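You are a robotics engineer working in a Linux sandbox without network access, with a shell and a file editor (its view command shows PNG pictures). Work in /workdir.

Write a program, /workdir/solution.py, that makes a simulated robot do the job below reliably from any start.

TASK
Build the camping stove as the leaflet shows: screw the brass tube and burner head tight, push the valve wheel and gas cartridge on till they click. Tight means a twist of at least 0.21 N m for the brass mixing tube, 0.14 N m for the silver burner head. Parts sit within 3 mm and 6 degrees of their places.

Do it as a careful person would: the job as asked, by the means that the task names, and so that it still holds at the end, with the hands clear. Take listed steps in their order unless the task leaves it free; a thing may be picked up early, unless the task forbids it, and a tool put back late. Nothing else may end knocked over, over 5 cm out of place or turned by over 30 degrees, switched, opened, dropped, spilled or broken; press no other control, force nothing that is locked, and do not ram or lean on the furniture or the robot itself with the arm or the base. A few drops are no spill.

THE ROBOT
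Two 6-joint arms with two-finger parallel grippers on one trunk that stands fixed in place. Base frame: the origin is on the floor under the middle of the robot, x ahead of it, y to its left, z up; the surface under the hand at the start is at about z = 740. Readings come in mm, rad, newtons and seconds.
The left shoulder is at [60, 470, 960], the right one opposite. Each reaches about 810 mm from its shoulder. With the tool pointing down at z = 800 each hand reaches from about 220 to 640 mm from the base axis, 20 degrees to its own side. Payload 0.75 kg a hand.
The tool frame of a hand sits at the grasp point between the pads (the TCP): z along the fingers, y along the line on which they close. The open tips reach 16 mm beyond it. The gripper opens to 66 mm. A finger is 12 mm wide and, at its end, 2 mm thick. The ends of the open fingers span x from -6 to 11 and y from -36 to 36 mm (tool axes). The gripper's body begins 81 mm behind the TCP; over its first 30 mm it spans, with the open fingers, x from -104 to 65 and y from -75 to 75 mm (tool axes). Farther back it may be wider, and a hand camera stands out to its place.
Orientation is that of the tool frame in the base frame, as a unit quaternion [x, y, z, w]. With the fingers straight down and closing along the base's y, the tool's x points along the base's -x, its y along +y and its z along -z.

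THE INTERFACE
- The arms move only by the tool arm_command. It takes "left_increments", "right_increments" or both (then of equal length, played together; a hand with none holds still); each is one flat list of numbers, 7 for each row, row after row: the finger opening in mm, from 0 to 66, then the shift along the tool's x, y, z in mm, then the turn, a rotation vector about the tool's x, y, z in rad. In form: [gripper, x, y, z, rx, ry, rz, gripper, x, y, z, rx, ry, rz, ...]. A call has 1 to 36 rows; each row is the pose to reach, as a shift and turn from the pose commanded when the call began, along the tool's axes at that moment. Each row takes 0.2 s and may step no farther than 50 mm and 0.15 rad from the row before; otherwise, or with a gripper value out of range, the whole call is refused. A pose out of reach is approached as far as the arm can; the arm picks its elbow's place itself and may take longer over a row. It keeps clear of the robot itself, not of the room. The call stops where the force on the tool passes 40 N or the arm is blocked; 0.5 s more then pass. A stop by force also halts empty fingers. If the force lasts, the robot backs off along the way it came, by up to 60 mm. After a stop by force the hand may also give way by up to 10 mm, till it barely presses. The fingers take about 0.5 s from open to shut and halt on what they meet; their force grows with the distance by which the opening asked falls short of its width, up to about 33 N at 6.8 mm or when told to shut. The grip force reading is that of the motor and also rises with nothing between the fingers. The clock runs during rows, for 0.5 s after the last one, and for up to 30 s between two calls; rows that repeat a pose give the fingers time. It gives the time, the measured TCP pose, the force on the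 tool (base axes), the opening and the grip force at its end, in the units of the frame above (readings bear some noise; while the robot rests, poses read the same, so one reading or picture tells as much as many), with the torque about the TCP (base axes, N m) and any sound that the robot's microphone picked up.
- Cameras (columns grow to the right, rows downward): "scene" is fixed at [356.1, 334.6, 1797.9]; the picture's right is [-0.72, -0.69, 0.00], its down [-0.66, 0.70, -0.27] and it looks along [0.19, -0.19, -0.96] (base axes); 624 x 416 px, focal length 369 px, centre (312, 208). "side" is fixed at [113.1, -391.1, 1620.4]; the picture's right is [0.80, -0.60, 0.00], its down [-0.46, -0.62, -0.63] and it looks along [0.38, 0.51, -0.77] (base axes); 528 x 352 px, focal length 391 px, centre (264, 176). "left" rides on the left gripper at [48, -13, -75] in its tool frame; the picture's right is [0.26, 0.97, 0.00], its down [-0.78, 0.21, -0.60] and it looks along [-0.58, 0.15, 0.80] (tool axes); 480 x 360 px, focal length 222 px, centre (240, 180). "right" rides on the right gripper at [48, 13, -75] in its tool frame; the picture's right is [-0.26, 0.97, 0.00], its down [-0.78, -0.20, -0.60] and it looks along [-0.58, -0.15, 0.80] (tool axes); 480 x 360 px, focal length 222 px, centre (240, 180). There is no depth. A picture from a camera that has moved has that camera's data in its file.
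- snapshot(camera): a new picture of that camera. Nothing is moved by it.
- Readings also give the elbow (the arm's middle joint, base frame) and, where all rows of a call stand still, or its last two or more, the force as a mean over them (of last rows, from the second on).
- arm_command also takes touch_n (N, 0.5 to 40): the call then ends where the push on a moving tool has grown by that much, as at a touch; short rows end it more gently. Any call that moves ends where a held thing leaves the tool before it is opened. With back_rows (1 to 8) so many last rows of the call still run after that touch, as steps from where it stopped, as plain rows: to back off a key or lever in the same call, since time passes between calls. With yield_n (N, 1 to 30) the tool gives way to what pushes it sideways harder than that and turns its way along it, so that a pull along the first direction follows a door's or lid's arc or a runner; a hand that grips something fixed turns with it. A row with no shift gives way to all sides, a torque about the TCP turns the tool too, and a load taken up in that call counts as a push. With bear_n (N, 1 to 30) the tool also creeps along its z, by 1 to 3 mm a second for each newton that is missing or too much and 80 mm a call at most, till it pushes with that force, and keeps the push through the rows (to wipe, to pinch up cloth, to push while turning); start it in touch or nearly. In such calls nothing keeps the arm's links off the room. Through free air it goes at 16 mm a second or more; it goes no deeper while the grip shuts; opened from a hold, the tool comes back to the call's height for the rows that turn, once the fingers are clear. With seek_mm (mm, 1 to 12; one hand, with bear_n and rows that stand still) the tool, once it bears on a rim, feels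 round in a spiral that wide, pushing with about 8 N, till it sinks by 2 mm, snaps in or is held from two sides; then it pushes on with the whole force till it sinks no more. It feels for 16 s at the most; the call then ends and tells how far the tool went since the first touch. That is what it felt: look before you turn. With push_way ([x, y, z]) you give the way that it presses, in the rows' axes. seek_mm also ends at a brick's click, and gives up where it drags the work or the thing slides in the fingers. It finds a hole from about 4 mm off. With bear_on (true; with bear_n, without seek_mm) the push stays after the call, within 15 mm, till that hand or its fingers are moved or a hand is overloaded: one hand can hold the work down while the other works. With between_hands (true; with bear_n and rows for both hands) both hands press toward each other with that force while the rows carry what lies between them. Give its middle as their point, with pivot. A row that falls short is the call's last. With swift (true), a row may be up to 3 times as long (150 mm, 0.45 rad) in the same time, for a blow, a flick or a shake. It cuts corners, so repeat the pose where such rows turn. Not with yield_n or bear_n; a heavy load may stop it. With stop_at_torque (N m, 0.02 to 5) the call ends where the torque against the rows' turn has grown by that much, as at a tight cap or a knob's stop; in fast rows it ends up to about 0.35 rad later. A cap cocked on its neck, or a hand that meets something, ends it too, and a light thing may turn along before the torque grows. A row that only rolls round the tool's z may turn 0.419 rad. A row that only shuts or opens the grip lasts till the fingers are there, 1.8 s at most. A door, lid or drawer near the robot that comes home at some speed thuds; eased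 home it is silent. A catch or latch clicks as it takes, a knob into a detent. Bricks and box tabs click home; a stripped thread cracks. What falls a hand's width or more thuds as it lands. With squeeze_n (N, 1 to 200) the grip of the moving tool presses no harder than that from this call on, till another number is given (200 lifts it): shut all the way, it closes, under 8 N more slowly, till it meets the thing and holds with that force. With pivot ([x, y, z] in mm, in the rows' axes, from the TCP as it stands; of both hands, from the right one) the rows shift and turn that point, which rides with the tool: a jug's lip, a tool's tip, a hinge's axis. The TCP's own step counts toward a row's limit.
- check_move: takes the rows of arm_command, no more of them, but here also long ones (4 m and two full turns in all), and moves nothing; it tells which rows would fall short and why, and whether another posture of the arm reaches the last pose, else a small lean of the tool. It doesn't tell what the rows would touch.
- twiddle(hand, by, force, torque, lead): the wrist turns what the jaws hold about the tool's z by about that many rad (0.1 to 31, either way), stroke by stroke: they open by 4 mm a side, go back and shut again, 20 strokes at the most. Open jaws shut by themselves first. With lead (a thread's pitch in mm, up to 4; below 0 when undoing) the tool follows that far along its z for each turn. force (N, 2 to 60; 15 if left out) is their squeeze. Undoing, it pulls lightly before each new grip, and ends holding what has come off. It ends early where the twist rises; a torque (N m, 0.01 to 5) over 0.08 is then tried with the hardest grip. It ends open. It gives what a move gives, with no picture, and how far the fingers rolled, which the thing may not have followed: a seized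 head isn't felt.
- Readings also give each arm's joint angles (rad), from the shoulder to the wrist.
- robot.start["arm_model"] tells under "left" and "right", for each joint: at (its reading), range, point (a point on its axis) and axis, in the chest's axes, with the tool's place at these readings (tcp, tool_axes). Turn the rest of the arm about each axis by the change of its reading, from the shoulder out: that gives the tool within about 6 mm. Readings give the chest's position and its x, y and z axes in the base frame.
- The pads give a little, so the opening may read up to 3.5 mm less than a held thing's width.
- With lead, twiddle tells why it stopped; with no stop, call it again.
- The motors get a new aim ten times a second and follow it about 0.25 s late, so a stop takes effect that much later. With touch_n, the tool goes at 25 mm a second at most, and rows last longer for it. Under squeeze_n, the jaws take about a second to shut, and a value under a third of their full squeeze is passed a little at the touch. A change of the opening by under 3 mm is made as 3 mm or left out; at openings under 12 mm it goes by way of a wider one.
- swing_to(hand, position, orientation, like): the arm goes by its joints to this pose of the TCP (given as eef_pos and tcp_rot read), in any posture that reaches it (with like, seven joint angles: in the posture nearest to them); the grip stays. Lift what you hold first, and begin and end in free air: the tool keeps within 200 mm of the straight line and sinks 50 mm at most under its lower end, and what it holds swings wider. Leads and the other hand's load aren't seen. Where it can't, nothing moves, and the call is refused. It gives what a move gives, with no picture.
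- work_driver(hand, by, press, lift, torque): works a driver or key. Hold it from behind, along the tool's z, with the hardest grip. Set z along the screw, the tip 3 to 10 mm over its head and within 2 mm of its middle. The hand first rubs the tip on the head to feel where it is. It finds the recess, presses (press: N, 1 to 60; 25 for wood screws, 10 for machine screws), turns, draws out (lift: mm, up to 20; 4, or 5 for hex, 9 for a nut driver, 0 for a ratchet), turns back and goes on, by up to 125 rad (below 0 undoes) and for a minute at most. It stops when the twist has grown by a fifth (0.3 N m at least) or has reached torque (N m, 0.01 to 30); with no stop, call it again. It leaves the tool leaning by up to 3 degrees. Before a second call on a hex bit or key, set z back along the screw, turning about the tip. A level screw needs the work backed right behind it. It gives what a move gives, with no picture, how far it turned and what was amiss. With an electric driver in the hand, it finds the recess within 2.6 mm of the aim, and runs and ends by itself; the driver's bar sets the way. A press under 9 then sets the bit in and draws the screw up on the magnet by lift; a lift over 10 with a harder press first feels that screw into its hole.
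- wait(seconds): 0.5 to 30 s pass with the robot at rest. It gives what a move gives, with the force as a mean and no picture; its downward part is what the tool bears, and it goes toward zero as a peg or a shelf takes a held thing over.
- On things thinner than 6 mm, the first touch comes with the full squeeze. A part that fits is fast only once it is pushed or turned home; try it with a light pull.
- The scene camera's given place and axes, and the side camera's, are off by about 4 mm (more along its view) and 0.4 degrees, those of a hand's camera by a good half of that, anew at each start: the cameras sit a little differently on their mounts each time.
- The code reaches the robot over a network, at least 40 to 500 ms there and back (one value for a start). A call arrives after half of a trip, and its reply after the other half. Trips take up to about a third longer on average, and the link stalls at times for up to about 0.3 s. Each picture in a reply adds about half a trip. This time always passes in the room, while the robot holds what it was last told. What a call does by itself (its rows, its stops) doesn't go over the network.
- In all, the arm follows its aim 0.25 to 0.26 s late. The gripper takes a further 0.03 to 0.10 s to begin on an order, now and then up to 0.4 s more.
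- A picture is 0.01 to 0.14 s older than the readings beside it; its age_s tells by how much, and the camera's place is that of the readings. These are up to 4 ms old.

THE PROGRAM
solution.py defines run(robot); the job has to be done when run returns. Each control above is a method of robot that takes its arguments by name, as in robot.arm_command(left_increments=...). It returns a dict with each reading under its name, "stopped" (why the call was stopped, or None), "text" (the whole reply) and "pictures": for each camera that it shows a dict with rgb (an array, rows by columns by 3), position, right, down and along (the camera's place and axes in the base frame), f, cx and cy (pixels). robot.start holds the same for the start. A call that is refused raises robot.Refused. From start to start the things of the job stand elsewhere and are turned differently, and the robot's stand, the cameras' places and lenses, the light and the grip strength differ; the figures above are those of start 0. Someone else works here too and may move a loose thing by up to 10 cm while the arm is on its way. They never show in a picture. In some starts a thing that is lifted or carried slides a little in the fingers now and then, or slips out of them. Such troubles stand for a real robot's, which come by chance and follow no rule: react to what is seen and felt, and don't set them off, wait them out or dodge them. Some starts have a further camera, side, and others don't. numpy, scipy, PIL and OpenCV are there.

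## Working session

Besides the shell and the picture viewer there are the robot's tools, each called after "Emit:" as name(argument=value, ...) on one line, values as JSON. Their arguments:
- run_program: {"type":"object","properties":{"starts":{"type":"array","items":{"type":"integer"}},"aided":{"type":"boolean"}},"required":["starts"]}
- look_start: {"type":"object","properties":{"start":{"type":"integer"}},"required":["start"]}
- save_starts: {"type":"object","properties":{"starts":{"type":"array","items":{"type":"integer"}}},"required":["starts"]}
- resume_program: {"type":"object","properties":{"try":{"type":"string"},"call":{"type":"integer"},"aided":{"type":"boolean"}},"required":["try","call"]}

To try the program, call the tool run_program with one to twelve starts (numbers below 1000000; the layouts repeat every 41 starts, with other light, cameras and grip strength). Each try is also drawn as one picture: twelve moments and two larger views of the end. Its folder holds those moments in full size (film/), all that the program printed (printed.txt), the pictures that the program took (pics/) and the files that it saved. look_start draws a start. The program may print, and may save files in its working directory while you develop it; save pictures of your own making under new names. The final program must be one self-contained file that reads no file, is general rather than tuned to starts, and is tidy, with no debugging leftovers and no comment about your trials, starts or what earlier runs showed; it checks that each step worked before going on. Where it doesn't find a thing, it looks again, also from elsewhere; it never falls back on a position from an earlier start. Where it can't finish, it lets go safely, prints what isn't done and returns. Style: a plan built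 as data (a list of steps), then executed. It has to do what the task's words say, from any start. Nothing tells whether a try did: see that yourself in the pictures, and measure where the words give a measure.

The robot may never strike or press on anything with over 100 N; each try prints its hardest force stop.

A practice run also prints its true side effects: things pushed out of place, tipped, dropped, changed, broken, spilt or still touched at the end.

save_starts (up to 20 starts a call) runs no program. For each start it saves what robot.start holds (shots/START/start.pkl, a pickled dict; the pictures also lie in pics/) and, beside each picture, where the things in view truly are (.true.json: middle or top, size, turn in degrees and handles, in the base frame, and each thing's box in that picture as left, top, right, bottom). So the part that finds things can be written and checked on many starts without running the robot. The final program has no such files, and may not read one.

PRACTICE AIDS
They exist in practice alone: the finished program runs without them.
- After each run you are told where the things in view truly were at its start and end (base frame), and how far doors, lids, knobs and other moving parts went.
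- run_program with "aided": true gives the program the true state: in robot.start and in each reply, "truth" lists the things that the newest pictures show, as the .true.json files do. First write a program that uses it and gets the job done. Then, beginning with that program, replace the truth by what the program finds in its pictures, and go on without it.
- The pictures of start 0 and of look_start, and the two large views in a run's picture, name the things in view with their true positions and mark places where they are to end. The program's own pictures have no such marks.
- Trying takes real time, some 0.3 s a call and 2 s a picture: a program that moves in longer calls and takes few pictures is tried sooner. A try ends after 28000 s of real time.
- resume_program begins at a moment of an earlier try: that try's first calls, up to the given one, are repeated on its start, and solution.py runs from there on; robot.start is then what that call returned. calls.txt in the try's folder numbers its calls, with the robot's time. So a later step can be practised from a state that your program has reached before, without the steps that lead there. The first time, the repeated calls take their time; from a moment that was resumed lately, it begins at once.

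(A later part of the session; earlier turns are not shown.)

```bash
cd /workdir && sed -n 721,1130p v/final.py
```

```text
        return (J[:3].T @ force + J[3:].T @ np.cross(lever, force)) / 1000 / self.STIFFNESS

    def holding(self, q):
        """The command that would hold the arm and its load in a posture, if it had no friction."""
        aim = q + self.lag[:, 0] - self.SAG * np.r_[0, self.chain.torques(q), 0, 0, 0]
        if self.held:
            aim += self.give(q, WEIGHTS.get(self.held.shape, 0) * EZ, put(self.held.rest, self.held.shape.ball[0]))
        return aim

    def overload(self, q, shape):
        """By how much (N m) the shoulder is too weak to lift a part in a posture."""
        reach = np.linalg.norm(self.chain.tool(q)[:2, 3] - self.chain.shoulder[:2]) / 1000
        return max(0, self.chain.torques(q)[0] + WEIGHTS.get(shape, 0) * reach - self.STRENGTH)

    def begin(self):
        """Goes to the parking posture, and has it commanded outright, so that all later steps count from it."""
        self.follow([self.parking])
        T = self.chain.tool(self.parking)
        with suppress(self.robot.Refused):
            self.note(self.robot.swing_to(hand=self.side, position=T[:3, 3].tolist(),
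                                          orientation=Rotation.from_matrix(T[:3, :3]).as_quat().tolist(),
                                          like=np.insert(self.parking, 2, 0).tolist()))
            self.aim, self.lag[:, 0] = self.parking, 0

    def note(self, reply):
        """Takes in new readings."""
        self.reply, before = reply, self.q
        self.q = self.read()
        self.sounds += re.findall("snap|pop", str(reply.get("heard")))
        keep = np.r_[np.ones(17), np.full(6, np.exp(-np.abs(self.q - before).sum()))]
        self.error = self.error * keep
        self.cov = self.cov * np.outer(keep, keep) + np.diag((1 - keep ** 2) * np.r_[self.LASTING, self.PASSING] ** 2)

    def send(self, aims, **options):
        """Commands these joint angles, one row each."""
        for first in range(0, len(aims), 30):
            part, origin = aims[first:first + 30], self.chain.tool(self.aim)
            rows = [float(v) for q in part for v in (self.opening, *gap(origin, self.chain.tool(q)))]
            try:
                self.note(self.robot.arm_command(**{f"{self.side}_increments": rows}, **options))
            except self.robot.Refused as refusal:
                raise Trouble(f"a move of the {self.side} hand was refused: {refusal}") from None
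            self.aim = part[-1]
            stopped, short = self.reply["stopped"], "out of reach" in self.reply["text"]
            if stopped or short:
                self.aim = self.holding(self.q) + self.way * self.lag[:, 1] * (not stopped)
                self.haste = max(0.25, self.haste * (0.6 if "force" in str(stopped) else 1))
                self.way = np.zeros(6)
                self.lag_cov[:, 0, 0] += 0.005 ** 2
            if self.held and (self.gap < self.least_gap or "left the tool" in str(stopped)):
                thing, self.held = self.held, None
                thing.lose()
                raise Trouble(f"the {thing.name} slipped out of the {self.side} hand")
            if stopped or short:
                raise Stopped(f"the {self.side} hand was stopped: {stopped or 'out of reach'}")

    def follow(self, path, pace=1.0, free=True):
        """Goes through these readings. Each joint's command leads by the lag that is expected."""
        path = np.array([self.q, *path])
        poses = [self.chain.tool(q) for q in path]
        steps = np.array([gap(A, B) for A, B in zip(poses, poses[1:])])
        reach = np.abs(np.diff(path, axis=0))
        cost = np.maximum(np.linalg.norm(steps[:, :3], axis=1) / 30, np.linalg.norm(steps[:, 3:], axis=1) / 0.11)
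        cost = np.maximum(cost, np.maximum(reach[:, :3].sum(1) / 0.07, reach[:, 3:].sum(1) / 0.13))
        # In a stretched arm, friction reads as a great force, and more so at speed.
        limit = self.haste * np.clip([(602 - self.chain.stretch(T)) / 55 for T in poses[1:]], 0.25, 1)
        clock = np.r_[0, np.cumsum(cost / np.minimum(pace, limit))]
        ticks = [clock[-1]]
        for step in np.minimum(1, 0.2 * 1.6 ** np.minimum(np.arange(999), 9)):
            if ticks[0] - step <= 0:
                break
            ticks.insert(0, ticks[0] - step)
        aims, last, at, moved = [], self.aim, self.q, np.zeros(6, bool)
        aim = last.clip(*(self.holding(self.q) + side * np.abs(self.lag[:, 1]) for side in (-1, 1)))
        for t in ticks:
            q = np.array([np.interp(t, clock, column) for column in path.T])
            go = np.abs(q - at) > 0.0008
            go |= moved & ((q - at) * self.way > 0)
            self.way = np.where(go, np.sign(q - at), self.way)
            aim = np.where(go, self.holding(q) + self.way * self.lag[:, 1], aim)
            aims += self.between(last, aim)
            last, at, moved = aim, np.where(go, q, at), moved | go
        travel = reach.sum(0)
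        self.send(aims + [aim])
        if free and np.linalg.norm(self.reading("wrist_force")) < 20:
            miss = aim - self.holding(self.q) - self.way * self.lag[:, 1]
            for j in np.flatnonzero(moved):
                h, P = np.array([1, self.way[j]]), self.lag_cov[j]
                P += np.diag([0.002 ** 2 * min(travel.sum(), 2) + 0.0004 ** 2, (0.03 * self.BANDS[j]) ** 2])
                gain = P @ h / (h @ P @ h + (self.SCATTER[j] + 0.01 * min(travel[j], 0.1)) ** 2)
                self.lag[j] += gain * miss[j]
                P -= np.outer(gain, h @ P)

    def between(self, a, b):
        """Rows from a to b that are short enough."""
        step = gap(self.chain.tool(a), self.chain.tool(b))
        n = int(max(np.linalg.norm(step[:3]) / 47, np.linalg.norm(step[3:]) / 0.14)) + 1
        return [a + (b - a) * (k + 1) / n for k in range(n)]

    def line(self, T, start=None):
        """The readings along a straight way of the tool to T, and whether the arm gets all the way."""
        q = self.q if start is None else start
        A = self.tool(q)
        step = gap(A, T)
        n = int(max(np.linalg.norm(step[:3]) / 8, np.linalg.norm(step[3:]) / 0.05)) + 1
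        path = []
        for k in range(n):
            q = self.solve(A @ nudge(step * (k + 1) / n), q)
            if q is None:
                break
            path.append(q)
        return path, len(path) == n

    def glide(self, T, partly=False, **options):
        """Moves the tool straight to T, or, if partly will do, as far as it gets."""
        path, whole = self.line(T)
        if not (whole or partly):
            raise Trouble(f"the {self.side} hand can't reach that far")
        if path:
            self.follow(path, **options)

    def flex(self, shoulder, elbow, swing=0.0):
        """Turns the commands of these two joints evenly by so much; the tool keeps its orientation, or swings inward."""
        frames = self.chain.frames(self.aim + [0, shoulder, elbow, 0, 0, 0])
        R = rot(frames[1][:3, 1] * swing) @ self.chain.tool(self.aim)[:3, :3]
        end = self.chain.solve(pose(frames[4][:3, 3] + self.chain.hand * R[:, 2], R), self.aim)
        with suppress(Stopped):
            self.send(list(np.linspace(self.aim, end, int(max(abs(shoulder), abs(elbow), swing / 2) / 0.012) + 2)[1:]))

    def haul(self):
        """Lifts a heavy load and draws it in, if the arm is stretched.

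        Where the shoulder is too weak for it, the wrist swings it inward first. In a stretched arm the frictions of
        shoulder and elbow read as a force that stops it, unless they cancel: so the two always turn the same way.
        """
        for _ in range(20):
            height = self.held.height
            if self.chain.stretch(self.chain.tool(self.q)) < 545:
                break
            if self.overload(self.q, self.held.shape) and self.q[4] < 1.5:
                lead = self.holding(self.q)[1] - self.lag[1, 1] - self.aim[1]
                self.flex(lead, np.clip((height - 20) / 450, -0.04, 0), 0.09)
            else:
                rise = 0.04 + max(0, 110 - height) / 800
                self.flex(-rise, -rise / 2)
                if self.held.height > 60:
                    self.flex(0.03, 0.015)
                    self.flex(0.01, min(0.25, (self.held.height - 40) / 320))

    def relax(self):
        """Commands the posture that the arm has come to, so that it no longer presses."""
        aim = self.holding(self.q)
        self.send(list(np.linspace(self.aim, aim, int(np.abs(aim - self.aim).max() / 0.03) + 2)[1:]))
        self.way = np.zeros(6)

    def bear(self, q, force, point, sliding=False):
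        """Commands the joints so far beyond the posture q that a point of the tool exerts this force.

        The robot takes an arm that trails far for blocked, so the rest of a great force is put on only briefly.
        """
        give = self.give(q, force, point)
        lead = give + (10 * (q - self.q) if sliding else give).clip(-self.lag[:, 1], self.lag[:, 1])
        peak = self.holding(q) + lead
        trail = np.linalg.norm(gap(self.chain.tool(self.q), self.chain.tool(peak))[:3])
        aim = peak - lead * max(0, 1 - 66 / trail)
        rows = max(3, int(np.abs(aim - self.aim).max() / 0.015))
        self.send([*np.linspace(self.aim, aim, rows + 1)[1:], aim, aim])
        if trail > 66:
            peak = aim + (peak - aim) * min(1, 135 / (trail - 66))
            self.send([peak, peak, peak, aim, aim], swift=True)

    def trim(self, goal, lead, slack):
        """The readings that best bring the frame lead (in the tool) to goal, and the present misfit.

        Each joint that moves adds its scatter, so only those are used that are worth it.
        """
        here = self.tool() @ lead
        miss = gap(here, goal) / slack
        J = np.array([gap(here, self.tool(self.q + d) @ lead) / slack for d in 1e-5 * np.eye(6)]).T / 1e-5
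        noise = (J ** 2).sum(0) * self.SCATTER ** 2
        best = miss @ miss, np.zeros(6)
        for used in itertools.product((0, 1), repeat=6):
            A = J * used
            step = np.linalg.solve(A.T @ A + np.eye(6) / 0.05 ** 2, A.T @ miss)
            cost = ((miss - J @ step) ** 2).sum() + 0.6 * noise @ used
            best = min(best, (cost, step), key=lambda pair: pair[0])
        return self.q + best[1], miss @ miss

    def settle(self, goal, lead=np.eye(4), slack=(0.7, 0.7, 0.9), tries=4):
        """Corrects the posture till the frame lead is about within slack (mm, its own axes) of goal."""
        for _ in range(tries):
            q, misfit = self.trim(goal, lead, np.r_[slack, [0.015] * 3])
            if misfit < 2 or np.abs(q - self.q).max() < 0.0008:
                break
            self.follow([q])
        if np.linalg.norm(gap(self.tool() @ lead, goal)[:3]) > 9:
            raise Trouble(f"the {self.side} hand doesn't get to where it should")

    def grip(self, opening, squeeze=200):
        """Opens or shuts the fingers; they press no harder than squeeze (N)."""
        self.opening = float(opening)
        self.send([self.aim] * 4, **({} if squeeze == self.squeeze else {"squeeze_n": squeeze}))
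        self.squeeze = squeeze


# ---------------------------------------------------------------- the bench
def spread(x, y, z, rx, ry, rz):
    """Covariance of a pose from its standard deviations (mm and degrees)."""
    return np.diag([x, y, z, rx * DEG, ry * DEG, rz * DEG]) ** 2


def carried(cov, T):
    """A pose covariance in the axes of a frame that has the pose T in the former one."""
    R, (x, y, z) = T[:3, :3], T[:3, 3]
    A = block_diag(R.T, R.T)
    A[:3, 3:] = -R.T @ np.array([[0, -z, y], [z, 0, -x], [-y, x, 0]])
    return A @ cov @ A.T


FIRM = spread(0.1, 0.1, 0.1, 0.1, 0.1, 0.1)


class Thing:
    """A thing with its pose on what bears it: the board, another thing, or a hand."""

    def __init__(self, name, shape, T, landmark=False, lost=False):
        self.name, self.shape, self.landmark = name, shape, landmark
        self.bearer, self.rest, self.cov, self.lost = None, T, FIRM, lost
        self.misses = []  # spots beside its seat's axis at which it has stood on the rim

    @property
    def holder(self):
        return self.bearer if isinstance(self.bearer, Arm) else None

    @property
    def T(self):
        if self.bearer is None:
            return self.rest
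        return (self.holder.tool() if self.holder else self.bearer.T) @ self.rest

    @property
    def spot(self):
        """The point of the board under the thing's middle."""
        return put(self.T, self.shape.ball[0]) * [1, 1, 0]

    @property
    def height(self):
        """How far the thing's lowest point is above the board."""
        return put(self.T, self.shape.skin)[:, 2].min()

    def within(self, other):
        """Whether this is the other thing or is borne by it."""
        return self is other or isinstance(self.bearer, Thing) and self.bearer.within(other)

    def lay(self, bearer, cov, T=None):
        T = self.T if T is None else T
        self.bearer, self.rest, self.cov, self.lost = bearer, np.eye(4), cov, False
        self.rest = inv(self.T) @ T

    def lose(self):
        """Notes that the thing has to be looked for; till then it counts as lying under its last place."""
        self.lay(None, spread(5, 5, 1, 1, 1, 5), shift(z=-self.height) @ self.T)
        self.lost = True

    def relabel(self, S):
        """Counts the thing as turned by S, which leaves it looking the same."""
        self.rest, self.cov = self.rest @ S, carried(self.cov, S)


class Bench:
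    """What is known of the things, and the means to look at them and to keep clear of them."""

    def __init__(self, robot):
        self.robot, self.sounds = robot, []
        self.arms = self.left, self.right = [Arm(robot, side, self.sounds) for side in ("left", "right")]
        self.things = {}
        self.add("table", TABLE, np.eye(4))
        self.add("leaflet", LEAFLET, np.eye(4))
        self.add("board", BOARD, np.eye(4), landmark=True)
        self.add("body", BODY, np.eye(4), landmark=True)
        self.add("cartridge", CARTRIDGE, shift(115, -141.9, 32.5) @ turn(EX, np.pi / 2))
        for name, shape in (("dish", DISH), ("tube", TUBE), ("head", HEAD), ("wheel", WHEEL)):
            self.add(name, shape, shift(z=-500), lost=True)
        for k, T in enumerate(PETAL_RACKS):
            self.add(f"petal {k + 1}", PETAL, T @ turn(EX, 2.16 * DEG), landmark=True)
        for k, T in enumerate(ARM_RACKS):
            self.add(f"pot arm {k + 1}", POT_ARM, T @ turn(EX, 2.4 * DEG), landmark=True)

    def add(self, name, *args, **options):
        self.things[name] = Thing(name, *args, **options)

    def other(self, arm):
        return self.left if arm is self.right else self.right

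    def shift_board(self, T):
        """Notes where the board lies in the base frame."""
        for arm in self.arms:
            arm.board = pose(T[:3, 3], rot(EZ * rotvec(T)[2]))

    @contextmanager
    def supposing(self, places):
        """Lets the planning go on as if some loose things had other poses."""
        before = {thing: thing.rest for thing in places}
        try:
            for thing, T in places.items():
                thing.rest = T
            yield
        finally:
            for thing, T in before.items():
                thing.rest = T

    def snapped(self):
        """Whether a catch has been heard to take, and not to come undone since."""
        return self.sounds[-1:] == ["snap"]

    # Looking.
    def picture(self, camera):
        return Picture(self.robot.snapshot(camera=camera)["pictures"][camera])

    def screens(self, arm, without):
        back = inv(arm.camera())
        screens = [(shape(round(a.gap)), back @ a.tool(), 1.5)
                   for shape, a in ((finger_shape, arm), (hand_shape, self.other(arm)))]
        for thing in self.things.values():
            if thing not in without and thing.shape not in (TABLE, LEAFLET):
                doubt = np.sqrt(np.trace(thing.cov[:3, :3]))
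                screens.append((thing.shape, back @ thing.T, -0.15 if doubt < 1 else min(doubt, 4)))
        return screens

    def look(self, arm):
        """Takes a picture with the hand's camera and learns from the landmarks where the hand is."""
        picture = self.picture(arm.side)
        arm.q = arm.chain.solve(picture.given @ inv(arm.mount), arm.q)
        landmarks = [thing for thing in self.things.values() if thing.landmark]
        shape = Shape(2.5)
        for thing in landmarks:
            shape.add(thing.shape, thing.T)
        J = arm.expect()
        blur = carried(spread(0.1, 0.1, 0.2, 0.04, 0.04, 0.04), inv(arm.camera()))
        fit = Fit(picture, shape, inv(arm.camera()), J @ arm.cov @ J.T + blur, self.screens(arm, landmarks))
        fit.search(1200).refine()
        picture.located = fit.support > 0.5 and fit.count > 40 and fit.surprise < 6
        if picture.located:
            arm.learn(fit, J)
        return picture

    def fit(self, arm, picture, thing, T=None, cov=None):
        """Fits a thing, with all that it bears, to the hand's picture, near where it is expected."""
        T, cov = thing.T if T is None else T, thing.cov if cov is None else cov
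        parts = [part for part in self.things.values() if part.within(thing)]
        shape = Shape(thing.shape.step)
        for part in parts:
            shape.add(part.shape, inv(thing.T) @ part.T)
        wide, narrow = (Fit(picture, shape, inv(arm.camera()) @ T, cov, self.screens(arm, parts)) for _ in range(2))
        # Print and clutter may lead the coarse search astray.
        return max(wide.search().refine(), narrow.search(blurs=[1.5]).refine(), key=lambda fit: fit.merit)

    def measure(self, arm, picture, thing, *doubts, least=0.55):
        """Corrects a thing's pose from the hand's picture; tells whether it was there.

        Each further doubt is granted only if it leads to a clearly better fit.
        """
        best = None
        for doubt in doubts:
            if best is None or best.support < 0.68:
                fit = self.fit(arm, picture, thing, cov=thing.cov + doubt)
                if fit.count >= 15 and fit.support > (best.support + 0.07 if best else least):
                    best = fit
        if best:
            thing.rest, thing.cov = thing.rest @ nudge(best.x), best.cov
        return bool(best)

    # Keeping clear.
    def clearance(self, arm, q, opening=None, load=None, ignore=(), limit=30.0):
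        """The least distance from the arm, and from a load (shape, pose in the tool), to other things."""
        T = arm.tool(q)
        bodies = [(hand_shape(round(arm.opening if opening is None else opening)), T)]
        if load:
            bodies.append((load[0], T @ load[1]))
        others = [(thing.shape, thing.T) for thing in self.things.values()
                  if thing not in ignore and thing.bearer is not arm]
        other = self.other(arm)
        if other not in ignore:
            others.append((hand_shape(round(other.gap), 25), other.tool()))
        frames = [inv(arm.board) @ F for F in arm.chain.frames(q)]
        links = np.linspace(frames[2][:3, 3], frames[4][:3, 3], 16)
        for shape, S in others:
            for body, B in bodies:
                limit = apart(body, B, shape, S, limit)
            limit = min(limit, shape.distance(put(inv(S), links), limit + 32) - 32)
        return limit

    def clear(self, arm, a, b, margin):
        """Whether the straight way between two postures keeps the margin, or gains it from its ends."""
        load = arm.held and (arm.held.shape, arm.held.rest)
        length = np.abs(b - a) @ [650, 650, 500, 250, 250, 110]
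        ends = [self.clearance(arm, q, load=load, limit=margin) for q in (a, b)]
        done = 0.0
        while done < length:
            wanted = min(margin, *(end - 2 + 0.06 * max(0, far - 60) for end, far in zip(ends, (done, length - done))))
            room = self.clearance(arm, a + (b - a) * done / length, load=load, limit=margin + 60)
            if room < wanted:
                return False
            done += max(12, 1.5 * (room - wanted))
        return True

    def detours(self, arm, q):
        """Postures by way of which a hand may leave or reach the posture q; the nearest first."""
        T = arm.tool(q)
        ways = [-T[:3, 2], EZ] + ([(T @ arm.held.rest)[:3, 2]] if arm.held else [])
```

```bash
cd /workdir && sed -n 1131,1590p v/final.py
```

```text
        near = [arm.solve(pose(way * far) @ T, q) for far in (30, 55, 100) for way in ways]
        near += [q + [0, -k * share, k * (share - 1), 0, k, 0] for k in (0.12, 0.3, 0.5) for share in (1, 1.6)]
        return sorted((p for p in near if p is not None), key=lambda p: np.abs(p - q).sum())

    def route(self, arm, goal, margin=20):
        """A way through free air to a posture: straight, or with a detour at either end."""
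        rng, ends = np.random.default_rng(2), []
        for q in (arm.q, goal):
            near = self.detours(arm, q)
            near += [near[rng.integers(len(near))] + rng.normal(0, [0.1, 0.15, 0.2, 0.2, 0.3, 0.2]) for _ in range(25)]
            ends.append([tuple(q)] + [tuple(p) for p in near if arm.chain.easy(p)])

        @lru_cache(None)
        def clear(a, b):
            return a == b or self.clear(arm, np.array(a), np.array(b), margin)

        for i, j in sorted(np.ndindex(*map(len, ends)), key=sum)[:300]:
            up, down = ends[0][i], ends[1][j]
            if clear(ends[0][0], up) and clear(down, ends[1][0]) and clear(up, down):
                return np.array(list(dict.fromkeys([ends[0][0], up, down, ends[1][0]])))
        raise Trouble(f"there is no free way for the {arm.side} hand")

    def travel(self, arm, goal):
        stops = self.route(arm, goal)
        arm.follow([q for a, b in zip(stops, stops[1:]) for q in np.linspace(a, b, 9)[1:]])

    def park(self, arm):
        """Takes a hand up and out to its own side, where it hides nothing from the fixed cameras."""
        if np.abs(arm.parking - arm.q).max() > 0.1:
            self.travel(arm, arm.parking)

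    def viewpoint(self, arm, point, heading, tilt, distance, row=100):
        """The posture in which the camera sees a point from that far, or None."""
        q = arm.solve(arm.viewing(point, heading, tilt, distance, row))
        load = arm.held and (arm.held.shape, arm.held.rest)
        return q if q is not None and self.clearance(arm, q, load=load) > 15 else None

    def visit(self, arm, point, heading, tilt, distance):
        """Goes to see a point about from there (heading is off the shoulder's bearing); tells whether it can."""
        views = (self.viewpoint(arm, point, arm.bearing(point) + heading * share, tilt + more, distance + farther)
                 for farther in (0, 60) for share in (1, 0.7, 0.4) for more in np.arange(0, 1.1, 0.2))
        q = next((q for q in views if q is not None), None)
        if q is not None:
            self.travel(arm, q)
        return q is not None


# ---------------------------------------------------------------- choosing hands and grasps
LIFT = np.array([0, 0, 22.0])
PADS = np.array([3.0, 0, 13])
LYING = spread(1.0, 1.0, 0.2, 0.2, 0.2, 1.0)
RACKED = carried(spread(0.5, 0.3, 0.2, 4, 0.5, 1.0), shift(z=-4))


def pinch(tip, tilt, heading=0.0):
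    """The tool's pose with the middle of the finger ends at tip, leaning about its closing line."""
    return pose(tip) @ turn(EZ, heading) @ turn(EY, tilt) @ DOWN @ shift(-3, 0, -16)


class Sort:
    """A sort of part: its width in the fingers, the opening and the room (mm) to take it with, its grasps as
    (tool pose in the part, cost), how many of its turns look alike, and the poses in which it may lie about.
    """

    def __init__(self, width, opening, room, grasps, turns, rests=(np.eye(4),), doubt=LYING):
        self.width, self.opening, self.room, self.rests, self.doubt = width, opening, room, rests, doubt
        self.flat = width < 6
        self.least_room = 1 if self.flat else -3  # at a pinch, a finger may brush past something
        self.grasps = sorted(grasps, key=lambda grasp: grasp[1])
        self.turns = [turn(EZ, 2 * np.pi * k / turns) for k in range(turns)]


def swivels(T, angles):
    return [turn(EZ, angle * DEG) @ T for angle in angles]


def round_grasps(middle, least, headings=(0.0,)):
    """Grasps across an upright round part: the pads at height middle, the ends above least."""
    grasps = []
    for tilt in np.arange(-50, 51, 10) * DEG:
        height = max(middle - 8 * np.cos(tilt), least + 6 * abs(np.sin(tilt)))
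        for heading in headings:
            tip = rot(EZ * heading) @ [-5 * np.sin(tilt), 0, height]
            grasps.append((pinch(tip, tilt, heading), 6 * tilt ** 2))
    return grasps


def plate_grasps(points, tilts):
    """Grasps of a plate by its faces, with the pads at these (x, z, cost)."""
    return [(pinch((x - 6 * np.sin(tilt), 0, z - 6 * np.cos(tilt)), tilt), cost + 1.5 * tilt ** 2)
            for x, z, cost in points for tilt in np.array(tilts) * DEG]


def blind(grasp):
    """Whether the fingers hide a plate's foot from the hand's camera in this grasp."""
    foot = put(inv(grasp), [(-8, 0, 0), (8, 0, 0)]) - [48, 0, -75]
    return (np.abs(foot[:, 0] / foot[:, 2] + 0.17) > 0.22).all()


def cartridge_grasps():
    """Grasps across the cartridge; the tool lies at right angles to it or leans along it."""
    return [(shift(z=z) @ turn(EY, np.pi / 2 + tilt) @ shift(z=-beyond) @ pinch((0, 0, 0), 0),
             ((z - 100) / 25) ** 2 + 2 * tilt ** 2 + (14 - beyond) / 4)
            for z in (100, 120, 140) for tilt in np.arange(-45, 46, 15) * DEG for beyond in (14, 9, 5, 3)]


def pot_arm_grasps():
    grasps = plate_grasps([(0, 48, 0), (0, 32, 1), (0, 61, 2)], range(-80, 81, 10))
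    return grasps + [(turn(EZ, np.pi) @ G, cost) for G, cost in grasps]


def petal_grasps():
    points = [(0, 38, 0), (0, 48, 1), (15, 41, 2), (-15, 41, 2), (12, 28, 2), (-12, 28, 2)]
    return plate_grasps(points, range(-90, 91, 10))


SORTS = {
    DISH: Sort(54.1, 66, 3, round_grasps(9, 5.6, (0.0, np.pi)), 3, swivels(np.eye(4), range(0, 120, 5))),
    TUBE: Sort(19.6, 40, 4, round_grasps(16, 6.5), 24),
    HEAD: Sort(42.2, 60, 1.5, round_grasps(6, 2.4, (0.0, 7.5 * DEG)), 24),
    WHEEL: Sort(25, 42, 2.5, round_grasps(11, 3.5), 24),
    POT_ARM: Sort(3, 22, 6, pot_arm_grasps(), 1, doubt=RACKED),
    PETAL: Sort(2, 20, 6, petal_grasps(), 2, doubt=RACKED),
    CARTRIDGE: Sort(65, 66, 4, cartridge_grasps(), 36, swivels(shift(0, 92, 32.5) @ turn(EX, np.pi / 2), range(0, 360, 5)),
                    spread(1, 1, 2, 0.5, 0.5, 0.01)),
}


def way_out(thing):
    """The shift that takes a part clear of what it stands on or in."""
    return LIFT[2] * thing.T[:3, 2] if SORTS[thing.shape].flat and thing.T[2, 2] > 0.8 else LIFT


class Way:
    """How a hand holds a part at some place: which of its like turns, the grasp and the posture."""

    def __init__(self, arm, place, turn, grasp, cost, q):
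        self.arm, self.turn, self.grasp, self.cost, self.q = arm, turn, grasp, cost, q
        self.T, self.lean = place @ turn, np.eye(4)


def easiest(ways):
    """The least cost of the ways in a dict."""
    return min((way.cost for way in ways.values()), default=np.inf)


def cheapest(plans):
    """The best of some plans (cost, way, way)."""
    return min(plans, key=lambda plan: plan[0], default=(np.inf, None, None))


class Planner:
    """Finds the hands, grasps and postures in which a part can be taken, passed on and set down."""

    def __init__(self, bench):
        self.bench = bench
        self.awkward = []  # (arm, posture) that couldn't be got to
        self.blocked = []  # (spot, radius) of the board on which no part is to be stood

    def strain(self, arm, q):
        """The cost of a posture: it grows toward the ends of the arm's reach and of its joints."""
        if q is None:
            return np.inf
        stretch = arm.chain.stretch(arm.chain.tool(q))
        room = np.minimum(q - arm.chain.low, arm.chain.high - q)[[1, 3, 4, 5]].min()
        failures = sum(hand is arm and np.abs(q - bad).max() < 0.3 for hand, bad in self.awkward)
        return (max(0, stretch - 575) / 15) ** 2 + (max(0, 0.5 - room) / 0.3) ** 2 + (max(0, 0.5 - abs(q[4])) / 0.3) ** 2 \
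            + (max(0, 90 - arm.chain.elbow_room(q)) / 35) ** 2 + 0.03 * q[5] ** 2 + 0.2 * q[3] ** 2 + 2 * failures

    def way(self, arm, thing, place, turns, grasp, out, back=45):
        """The easiest way to hold a part at a place, in one of these turns, or None.

        out is the shift (board axes) that takes the part clear; the open hand leaves backward.
        """
        sort, bench = SORTS[thing.shape], self.bench
        ignore = thing, bench.other(arm)
        postures = [(S, arm.solve(place @ S @ grasp)) for S in turns]
        ways = [Way(arm, place, S, grasp, self.strain(arm, q) + 15 * arm.overload(q, thing.shape), q)
                for S, q in postures if q is not None]
        best = None
        for way in sorted(ways, key=lambda way: way.cost):
            if best and way.cost >= best.cost:
                break
            tool = way.T @ grasp
            stops = [(tool @ shift(z=-far), sort.opening) for far in range(0, back + 1, 15)]
            stops += [(pose(out * share) @ tool, sort.width) for share in (1, 0.5) if out.any()]
            room = sort.room
            for T, opening in stops:
                q = arm.solve(T, way.q)
                inside = q is not None and np.abs(q - way.q).max() < 0.7 and arm.chain.elbow_room(q) > 20
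                room = bench.clearance(arm, q, opening, ignore=ignore, limit=room) if inside else -np.inf
                if room < sort.least_room:
                    break
            else:
                way.cost += 4 * (1 - max(room, 1) / sort.room) ** 2 + (room < 1) * (25 - 4 * room)
                best = way if not best or way.cost < best.cost else best
        return best

    def options(self, thing, place, out):
        """The easiest way to hold a part at a place, for each hand and grasp."""
        sort, ways = SORTS[thing.shape], {}
        for arm, (k, (grasp, cost)) in itertools.product(self.bench.arms, enumerate(sort.grasps)):
            way = self.way(arm, thing, place, sort.turns, grasp, out)
            if way:
                way.cost += cost / 2
                ways[arm, k] = way
        return ways

    def carries(self, thing, place, out):
        """The way to bring a held part to a place, if there is one; a plate may come leaning a little."""
        key, ways = (thing.holder, None), []
        for angle in (0, 2.5, -2.5) if SORTS[thing.shape].flat else (0,):
            lean = turn(EY, angle * DEG)
            way = self.way(thing.holder, thing, place @ lean, SORTS[thing.shape].turns, inv(thing.rest), out)
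            if way:
                way.cost, way.lean = way.cost + abs(angle) / 3, lean
                ways.append(way)
        return {key: min(ways, key=lambda way: way.cost)} if ways else {}

    def takes(self, thing):
        """The ways to take a part where it is."""
        if thing.holder:
            return {(thing.holder, None): Way(thing.holder, thing.T, np.eye(4), inv(thing.rest), 0, thing.holder.q)}
        return self.options(thing, thing.T, way_out(thing))

    def direct(self, takes, sets):
        """The best plan to take and set down with the same hand and grasp."""
        return cheapest((takes[key].cost + sets[key].cost, takes[key], sets[key]) for key in takes if key in sets)

    @property
    def spots(self):
        """Spots of the board, those first that are near both shoulders."""
        return sorted((np.array([x, y, 0.0]) for x in range(-135, 136, 10) for y in range(-450, 120, 10)),
                      key=lambda spot: max(arm.distance(spot) for arm in self.bench.arms))

    def free_spots(self, thing):
        """Poses in which a part has room to stand on the board."""
        others = [other for other in self.bench.things.values() if other is not thing and other.shape not in (TABLE, BOARD)]
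        given = []
        for spot in self.spots:
            if all(np.linalg.norm(spot - other) > radius for other, radius in given + self.blocked) \
                    and apart(thing.shape, pose(spot + EZ), RACKS, np.eye(4), 10) >= 10 \
                    and all(apart(thing.shape, pose(spot), other.shape, other.T, 12) >= 12 for other in others):
                given.append((spot, 25))
                yield pose(spot) @ turn(EZ, len(given) * 25 * DEG)

    def halt(self, thing, takes, sets):
        """The best plan to stand a part on the board on its way: (cost, way to take it, way to stand it)."""
        plans = []
        for T in self.free_spots(thing):
            there = self.options(thing, T, LIFT)
            held = self.carries(thing, T, LIFT) if thing.holder else there
            cost, take, set_down = self.direct(takes, held)
            plans.append((cost + self.direct(there, sets)[0], take, set_down))
            if len(plans) >= (5 if cheapest(plans)[0] < 8 else 15):
                break
        return cheapest(plans)

    def meeting(self, thing, takes, sets):
        """The best plan to pass a part on in the air: (cost, way to take it, the two hands' ways there)."""
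        sort, plans = SORTS[thing.shape], []
        # If a held part needs a new grasp, the other hand may keep it meanwhile.
        spare = [Way(self.bench.other(thing.holder), thing.T, np.eye(4), grasp, 8 + cost, None)
                 for grasp, cost in sort.grasps if thing.holder]
        pairs = sorted(((a, b) for a in takes.values() for b in [*sets.values(), *spare] if a.arm is not b.arm),
                       key=lambda pair: pair[0].cost + pair[1].cost)
        stages = [(0, 0, sort.width, sort.width)] + [(one, two, *openings) for far in (0, 20) for one, two, openings in (
            (0, far, (sort.width, sort.opening)), (far, 0, (sort.opening, sort.width)))]
        roomy = ((a, b, S) for a, b in pairs for S in sort.turns
                 if np.linalg.norm(put(a.grasp, PADS) - put(S @ b.grasp, PADS)) > 17
                 and all(apart(hand_shape(round(first), 30), a.grasp @ shift(z=-one),
                               hand_shape(round(second)), S @ b.grasp @ shift(z=-two), 6) >= 6
                         for one, two, first, second in stages))
        for a, b, S in itertools.islice(roomy, 10):
            for heading, tilt in itertools.product(range(0, 360, 20), range(-60, 61, 20)):
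                T = inv(a.arm.board) @ shift(370, 0, 950) @ turn(EZ, heading * DEG) @ turn(EY, tilt * DEG)
                ways = [Way(way.arm, T, U, way.grasp, 0, way.arm.solve(T @ U @ way.grasp))
                        for way, U in ((a, np.eye(4)), (b, S))]
                cost = a.cost + b.cost
                for way in ways:
                    along = (way.T @ way.grasp)[:3, 2]
                    cost += self.strain(way.arm, way.q) + 3 * max(0, along[2] + 0.4)
                    cost += 3 * max(0, along[1] * np.sign(way.arm.chain.shoulder[1]) + 0.3)
                plans.append((cost, a, ways))
        return cheapest(plans)

    def stroke(self, thing):
        """The best plan to turn a round part: (cost, way at the start of a stroke, angle of the stroke)."""
        sort, plans = SORTS[thing.shape], []
        place, step = pose(thing.T[:3, 3]), 2 * np.pi / len(sort.turns)
        for arm, (grasp, cost) in itertools.product(self.bench.arms, sort.grasps):
            if cheapest(plans)[0] < cost + 2:
                continue
            ways = [self.way(arm, thing, place, [S], grasp, np.zeros(3), back=15) for S in sort.turns]
            for first, way in enumerate(ways):
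                run = [way]
                while way and len(run) < 12:
                    after = ways[first - len(run)]
                    if not after or np.abs(after.q - run[-1].q).max() > 0.6:
                        break
                    run.append(after)
                    angle = step * (len(run) - 1)
                    plans.append((cost + 6 / angle + max(way.cost for way in run), run[0], angle))
        return cheapest(plans)


# ---------------------------------------------------------------- finding things
STOVE = Shape(2.5).add(BOARD).add(BODY)
TONES = np.array([[1 / 3, 2, 0], [1 / 3, -2, -2], [1 / 3, 0, 2]], np.float32)  # brightness, redness, blueness

# How a part shows from afar: the radius of its core and of a ring of bare board round it, its
# height, and by how much the core's tones differ from the ring's, on a log scale.
LOOKS = {
    DISH: (50, 76, 8, (-1.0, 0.25, 0.24)),
    TUBE: (10, 23, 10, (-0.45, 0.6, -1.2)),
    HEAD: (15, 28, 10, (0.3, 0.23, 0.14)),
    WHEEL: (9, 20, 12, (-0.5, 0.21, 0.19)),
    CARTRIDGE: (26, 70, 50, (0.05, -0.5, 0.85)),
    PETAL: (16, 42, 2, (-0.1, 0.6, -1.0)),
    POT_ARM: (6, 24, 2, (0.3, 0.2, 0.14)),
}


def lattice(x, y, z, step):
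    """Points that fill the given spans of x and y, at one height."""
    return np.mgrid[x[0]:x[1] + step / 2:step, y[0]:y[1] + step / 2:step, z:z + 1][..., 0].transpose(1, 2, 0).astype(float)


def scan(picture, camera, shape, turns, spots):
    """Tries a shape on each spot in each turn; gives the best pose of each turn, the best of all first."""
    back, spots, found = inv(camera), spots.reshape(-1, 3), []
    for S in turns:
        fit = Fit(picture, shape, back @ pose(spots.mean(0)) @ S, np.eye(6))
        points, tangents = (values[::1 + fit.count // 400] for values in fit.visible())
        if len(points):
            pixels = picture.project(put(back, put(S, points) + spots[:, None]))
            score = picture.evidence(pixels.transpose(1, 2, 0), fit.linear(points, tangents)[1], 1.5).mean(0)
            found.append((score.max(), pose(spots[score.argmax()]) @ S))
    return [T for _, T in sorted(found, key=lambda pair: -pair[0])]


class Finder:
    """Finds the board and the loose parts: roughly with the fixed cameras, exactly with a hand's."""

    def __init__(self, bench):
        self.bench, self.robot = bench, bench.robot
        self.fixed = [name for name in ("scene", "side") if name in self.robot.start["pictures"]]
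        self.cameras = {}

    def arms(self, picture):
        """The arms, roughly, in the axes of a picture's camera."""
        shape, cube = Shape(), 50 * np.array(list(itertools.product((-1, 1), repeat=3)))
        for arm in self.bench.arms:
            frames = [inv(picture.given) @ F for F in arm.chain.frames(arm.q)]
            shape.add(hand_shape(66, 10), frames[6])
            for a, b in ((0, 2), (2, 4)):
                shape.block(frames[a][:3, 3] + cube, frames[b][:3, 3] + cube)
        return shape

    def fit_board(self, picture, T, doubt):
        """The camera's pose in the board's frame, from a guess of the board's pose in the camera; or None."""
        fit = Fit(picture, STOVE, T, doubt, [(self.arms(picture), np.eye(4), 5)]).search().refine()
        return inv(fit.T) if fit.support > 0.42 and fit.count > 150 else None

    def find_board(self):
        """Looks for the board with one camera after another."""
        turns = [turn(EZ, yaw * DEG) for yaw in range(-20, 21, 2)]
        for name in self.fixed * 2 + ["left", "right"]:
            picture = self.bench.picture(name) if name in self.fixed else Picture(self.robot.start["pictures"][name])
            T = scan(picture, picture.given, STOVE, turns, lattice((300, 700), (-200, 400), 755, 8))[0]
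            camera = self.fit_board(picture, inv(picture.given) @ T, spread(6, 6, 6, 0.5, 0.5, 1.2))
            if camera is not None:
                return self.bench.shift_board(picture.given @ inv(camera))
        raise Trouble("the board with the stove isn't to be seen")

    def overview(self, name, slid=3.0):
        """A fixed camera's picture and its pose in the board's frame; the board may have slid by some mm."""
        picture = self.bench.picture(name)
        if name in self.cameras:
            T, doubt = inv(self.cameras[name]), spread(slid, slid, 0.3, 0.03, 0.03, 0.15 * slid)
        else:
            T, doubt = inv(picture.given) @ self.bench.left.board, spread(9, 9, 8, 0.6, 0.6, 0.8)
        camera = self.fit_board(picture, T, doubt)
        self.cameras[name] = inv(T) if camera is None else camera
        return picture, self.cameras[name]

    def blobs(self, picture, camera, thing):
        """The spots on and round the board that look like a part, each as (score, point)."""
        core, outer, height, tones = LOOKS[thing.shape]
        grid = lattice((-260, 260), (-620, 480), height, 2)
        pixels = picture.project(put(inv(camera), grid))
        image = np.log(picture.sample(pixels) + 8) @ TONES
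        disc = cv2.getStructuringElement(cv2.MORPH_ELLIPSE, (core // 2 * 2 + 1,) * 2).astype(np.float32)
        middle, soft = cv2.filter2D(image, -1, disc / disc.sum()), cv2.GaussianBlur(image, (0, 0), 1)
        slack = np.array([0.25, 0.05, 0.05]) + 0.25 * np.abs(tones)
        score = np.mean([np.exp(-0.5 * (((middle - np.roll(soft, step, (0, 1)) - tones) / slack) ** 2).sum(2))
                         for step in np.rint(ring(outer / 2, 16)[:, :2]).astype(int)], 0)
        score = cv2.GaussianBlur(score * ((pixels > 0) & (pixels < picture.size)).all(2), (0, 0), 1 + core / 8)
        peaks = (score == cv2.dilate(score, np.ones((15, 15), np.uint8))) & (score > 0.12)
        points = grid[peaks]
        hidden = self.arms(picture).hides(np.zeros(3), put(inv(camera), points), 5)
        for other in self.bench.things.values():
            if other is not thing and not other.lost and other.shape is not TABLE and other.bearer is None:
                back = inv(other.T)
                shape = RACKS if other.shape is BOARD else other.shape
                hidden |= shape.hides(put(back, camera[:3, 3]), put(back, points), 3)
        return list(zip(score[peaks][~hidden], points[~hidden] * [1, 1, 0]))

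    def spots(self, thing, views):
        """Where a part seems to lie by some pictures, the likeliest spot first."""
        blobs, spots = [blob for view in views for blob in self.blobs(*view, thing)], []
        votes = [(sum(score for score, other in blobs if np.linalg.norm(other - point) < 15) + own, point)
                 for own, point in blobs]
        for _, point in sorted(votes, key=lambda vote: -vote[0]):
            if all(np.linalg.norm(point - other) > 20 for other in spots):
                spots.append(point)
        return spots

    def survey(self):
        """Sees with the fixed cameras where the loose round parts lie; gives the views."""
        for arm in self.bench.arms:
            self.bench.park(arm)
        views, dish = [self.overview(name) for name in self.fixed], self.bench.things["dish"]
        for thing in self.bench.things.values():
            if thing.shape in (DISH, TUBE, HEAD, WHEEL) and thing.bearer is None:
                spots = self.spots(thing, views)
                covered = thing is not dish and np.linalg.norm(thing.spot - dish.spot) < 60
                if spots and (thing.lost or not covered and all(np.linalg.norm(spot - thing.spot) > 25 for spot in spots)):
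                    thing.lay(None, spread(4, 4, 0.3, 0.2, 0.2, 1), pose(spots[0]))
        return views

    def close_look(self, point, distance):
        """Looks down at a point, in plain sight, with a free hand's camera; gives the arm and the picture."""
        bench = self.bench
        arms = sorted((arm for arm in bench.arms if not arm.held), key=lambda arm: arm.distance(point))
        others = [(thing.shape, inv(thing.T)) for thing in bench.things.values()
                  if thing.shape not in (TABLE, BOARD) and np.linalg.norm(thing.spot - point) > 20]
        for farther, arm, tilt, heading in itertools.product(
                (0, 40, 80, 130), arms, (-0.4, -0.2, 0, 0.2, 0.4, 0.7), (0, 0.5, -0.5, 1, -1)):
            q = bench.viewpoint(arm, point, arm.bearing(point) + heading, tilt, distance + farther, row=120)
            if q is None or not arm.chain.easy(q):
                continue
            eye = (arm.tool(q) @ arm.seat())[:3, 3]
            if not any(shape.hides(put(back, eye), put(back, [point + 8 * EZ]))[0] for shape, back in others):
                bench.park(bench.other(arm))
                arm.opening = 66.0
                bench.travel(arm, q)
                return arm, bench.look(arm)
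        return None, None

    def inspect(self, thing, spot, again=True):
        """Looks from close by whether a part lies about at a spot, and notes its pose if it does."""
        bench, sort, size = self.bench, SORTS[thing.shape], thing.shape.ball[1]
        before = [] if thing.lost else [thing.T]
        thing.lay(None, thing.cov, pose(spot) @ sort.rests[0])
        arm, picture = self.close_look(spot, 150 + 1.2 * size)
        if arm is None:
            return False
        reach = 14 + 0.55 * size
        fit, edge = None, max(abs(spot[0]) - 165, abs(spot[1] + 60) - 440) > -35
```

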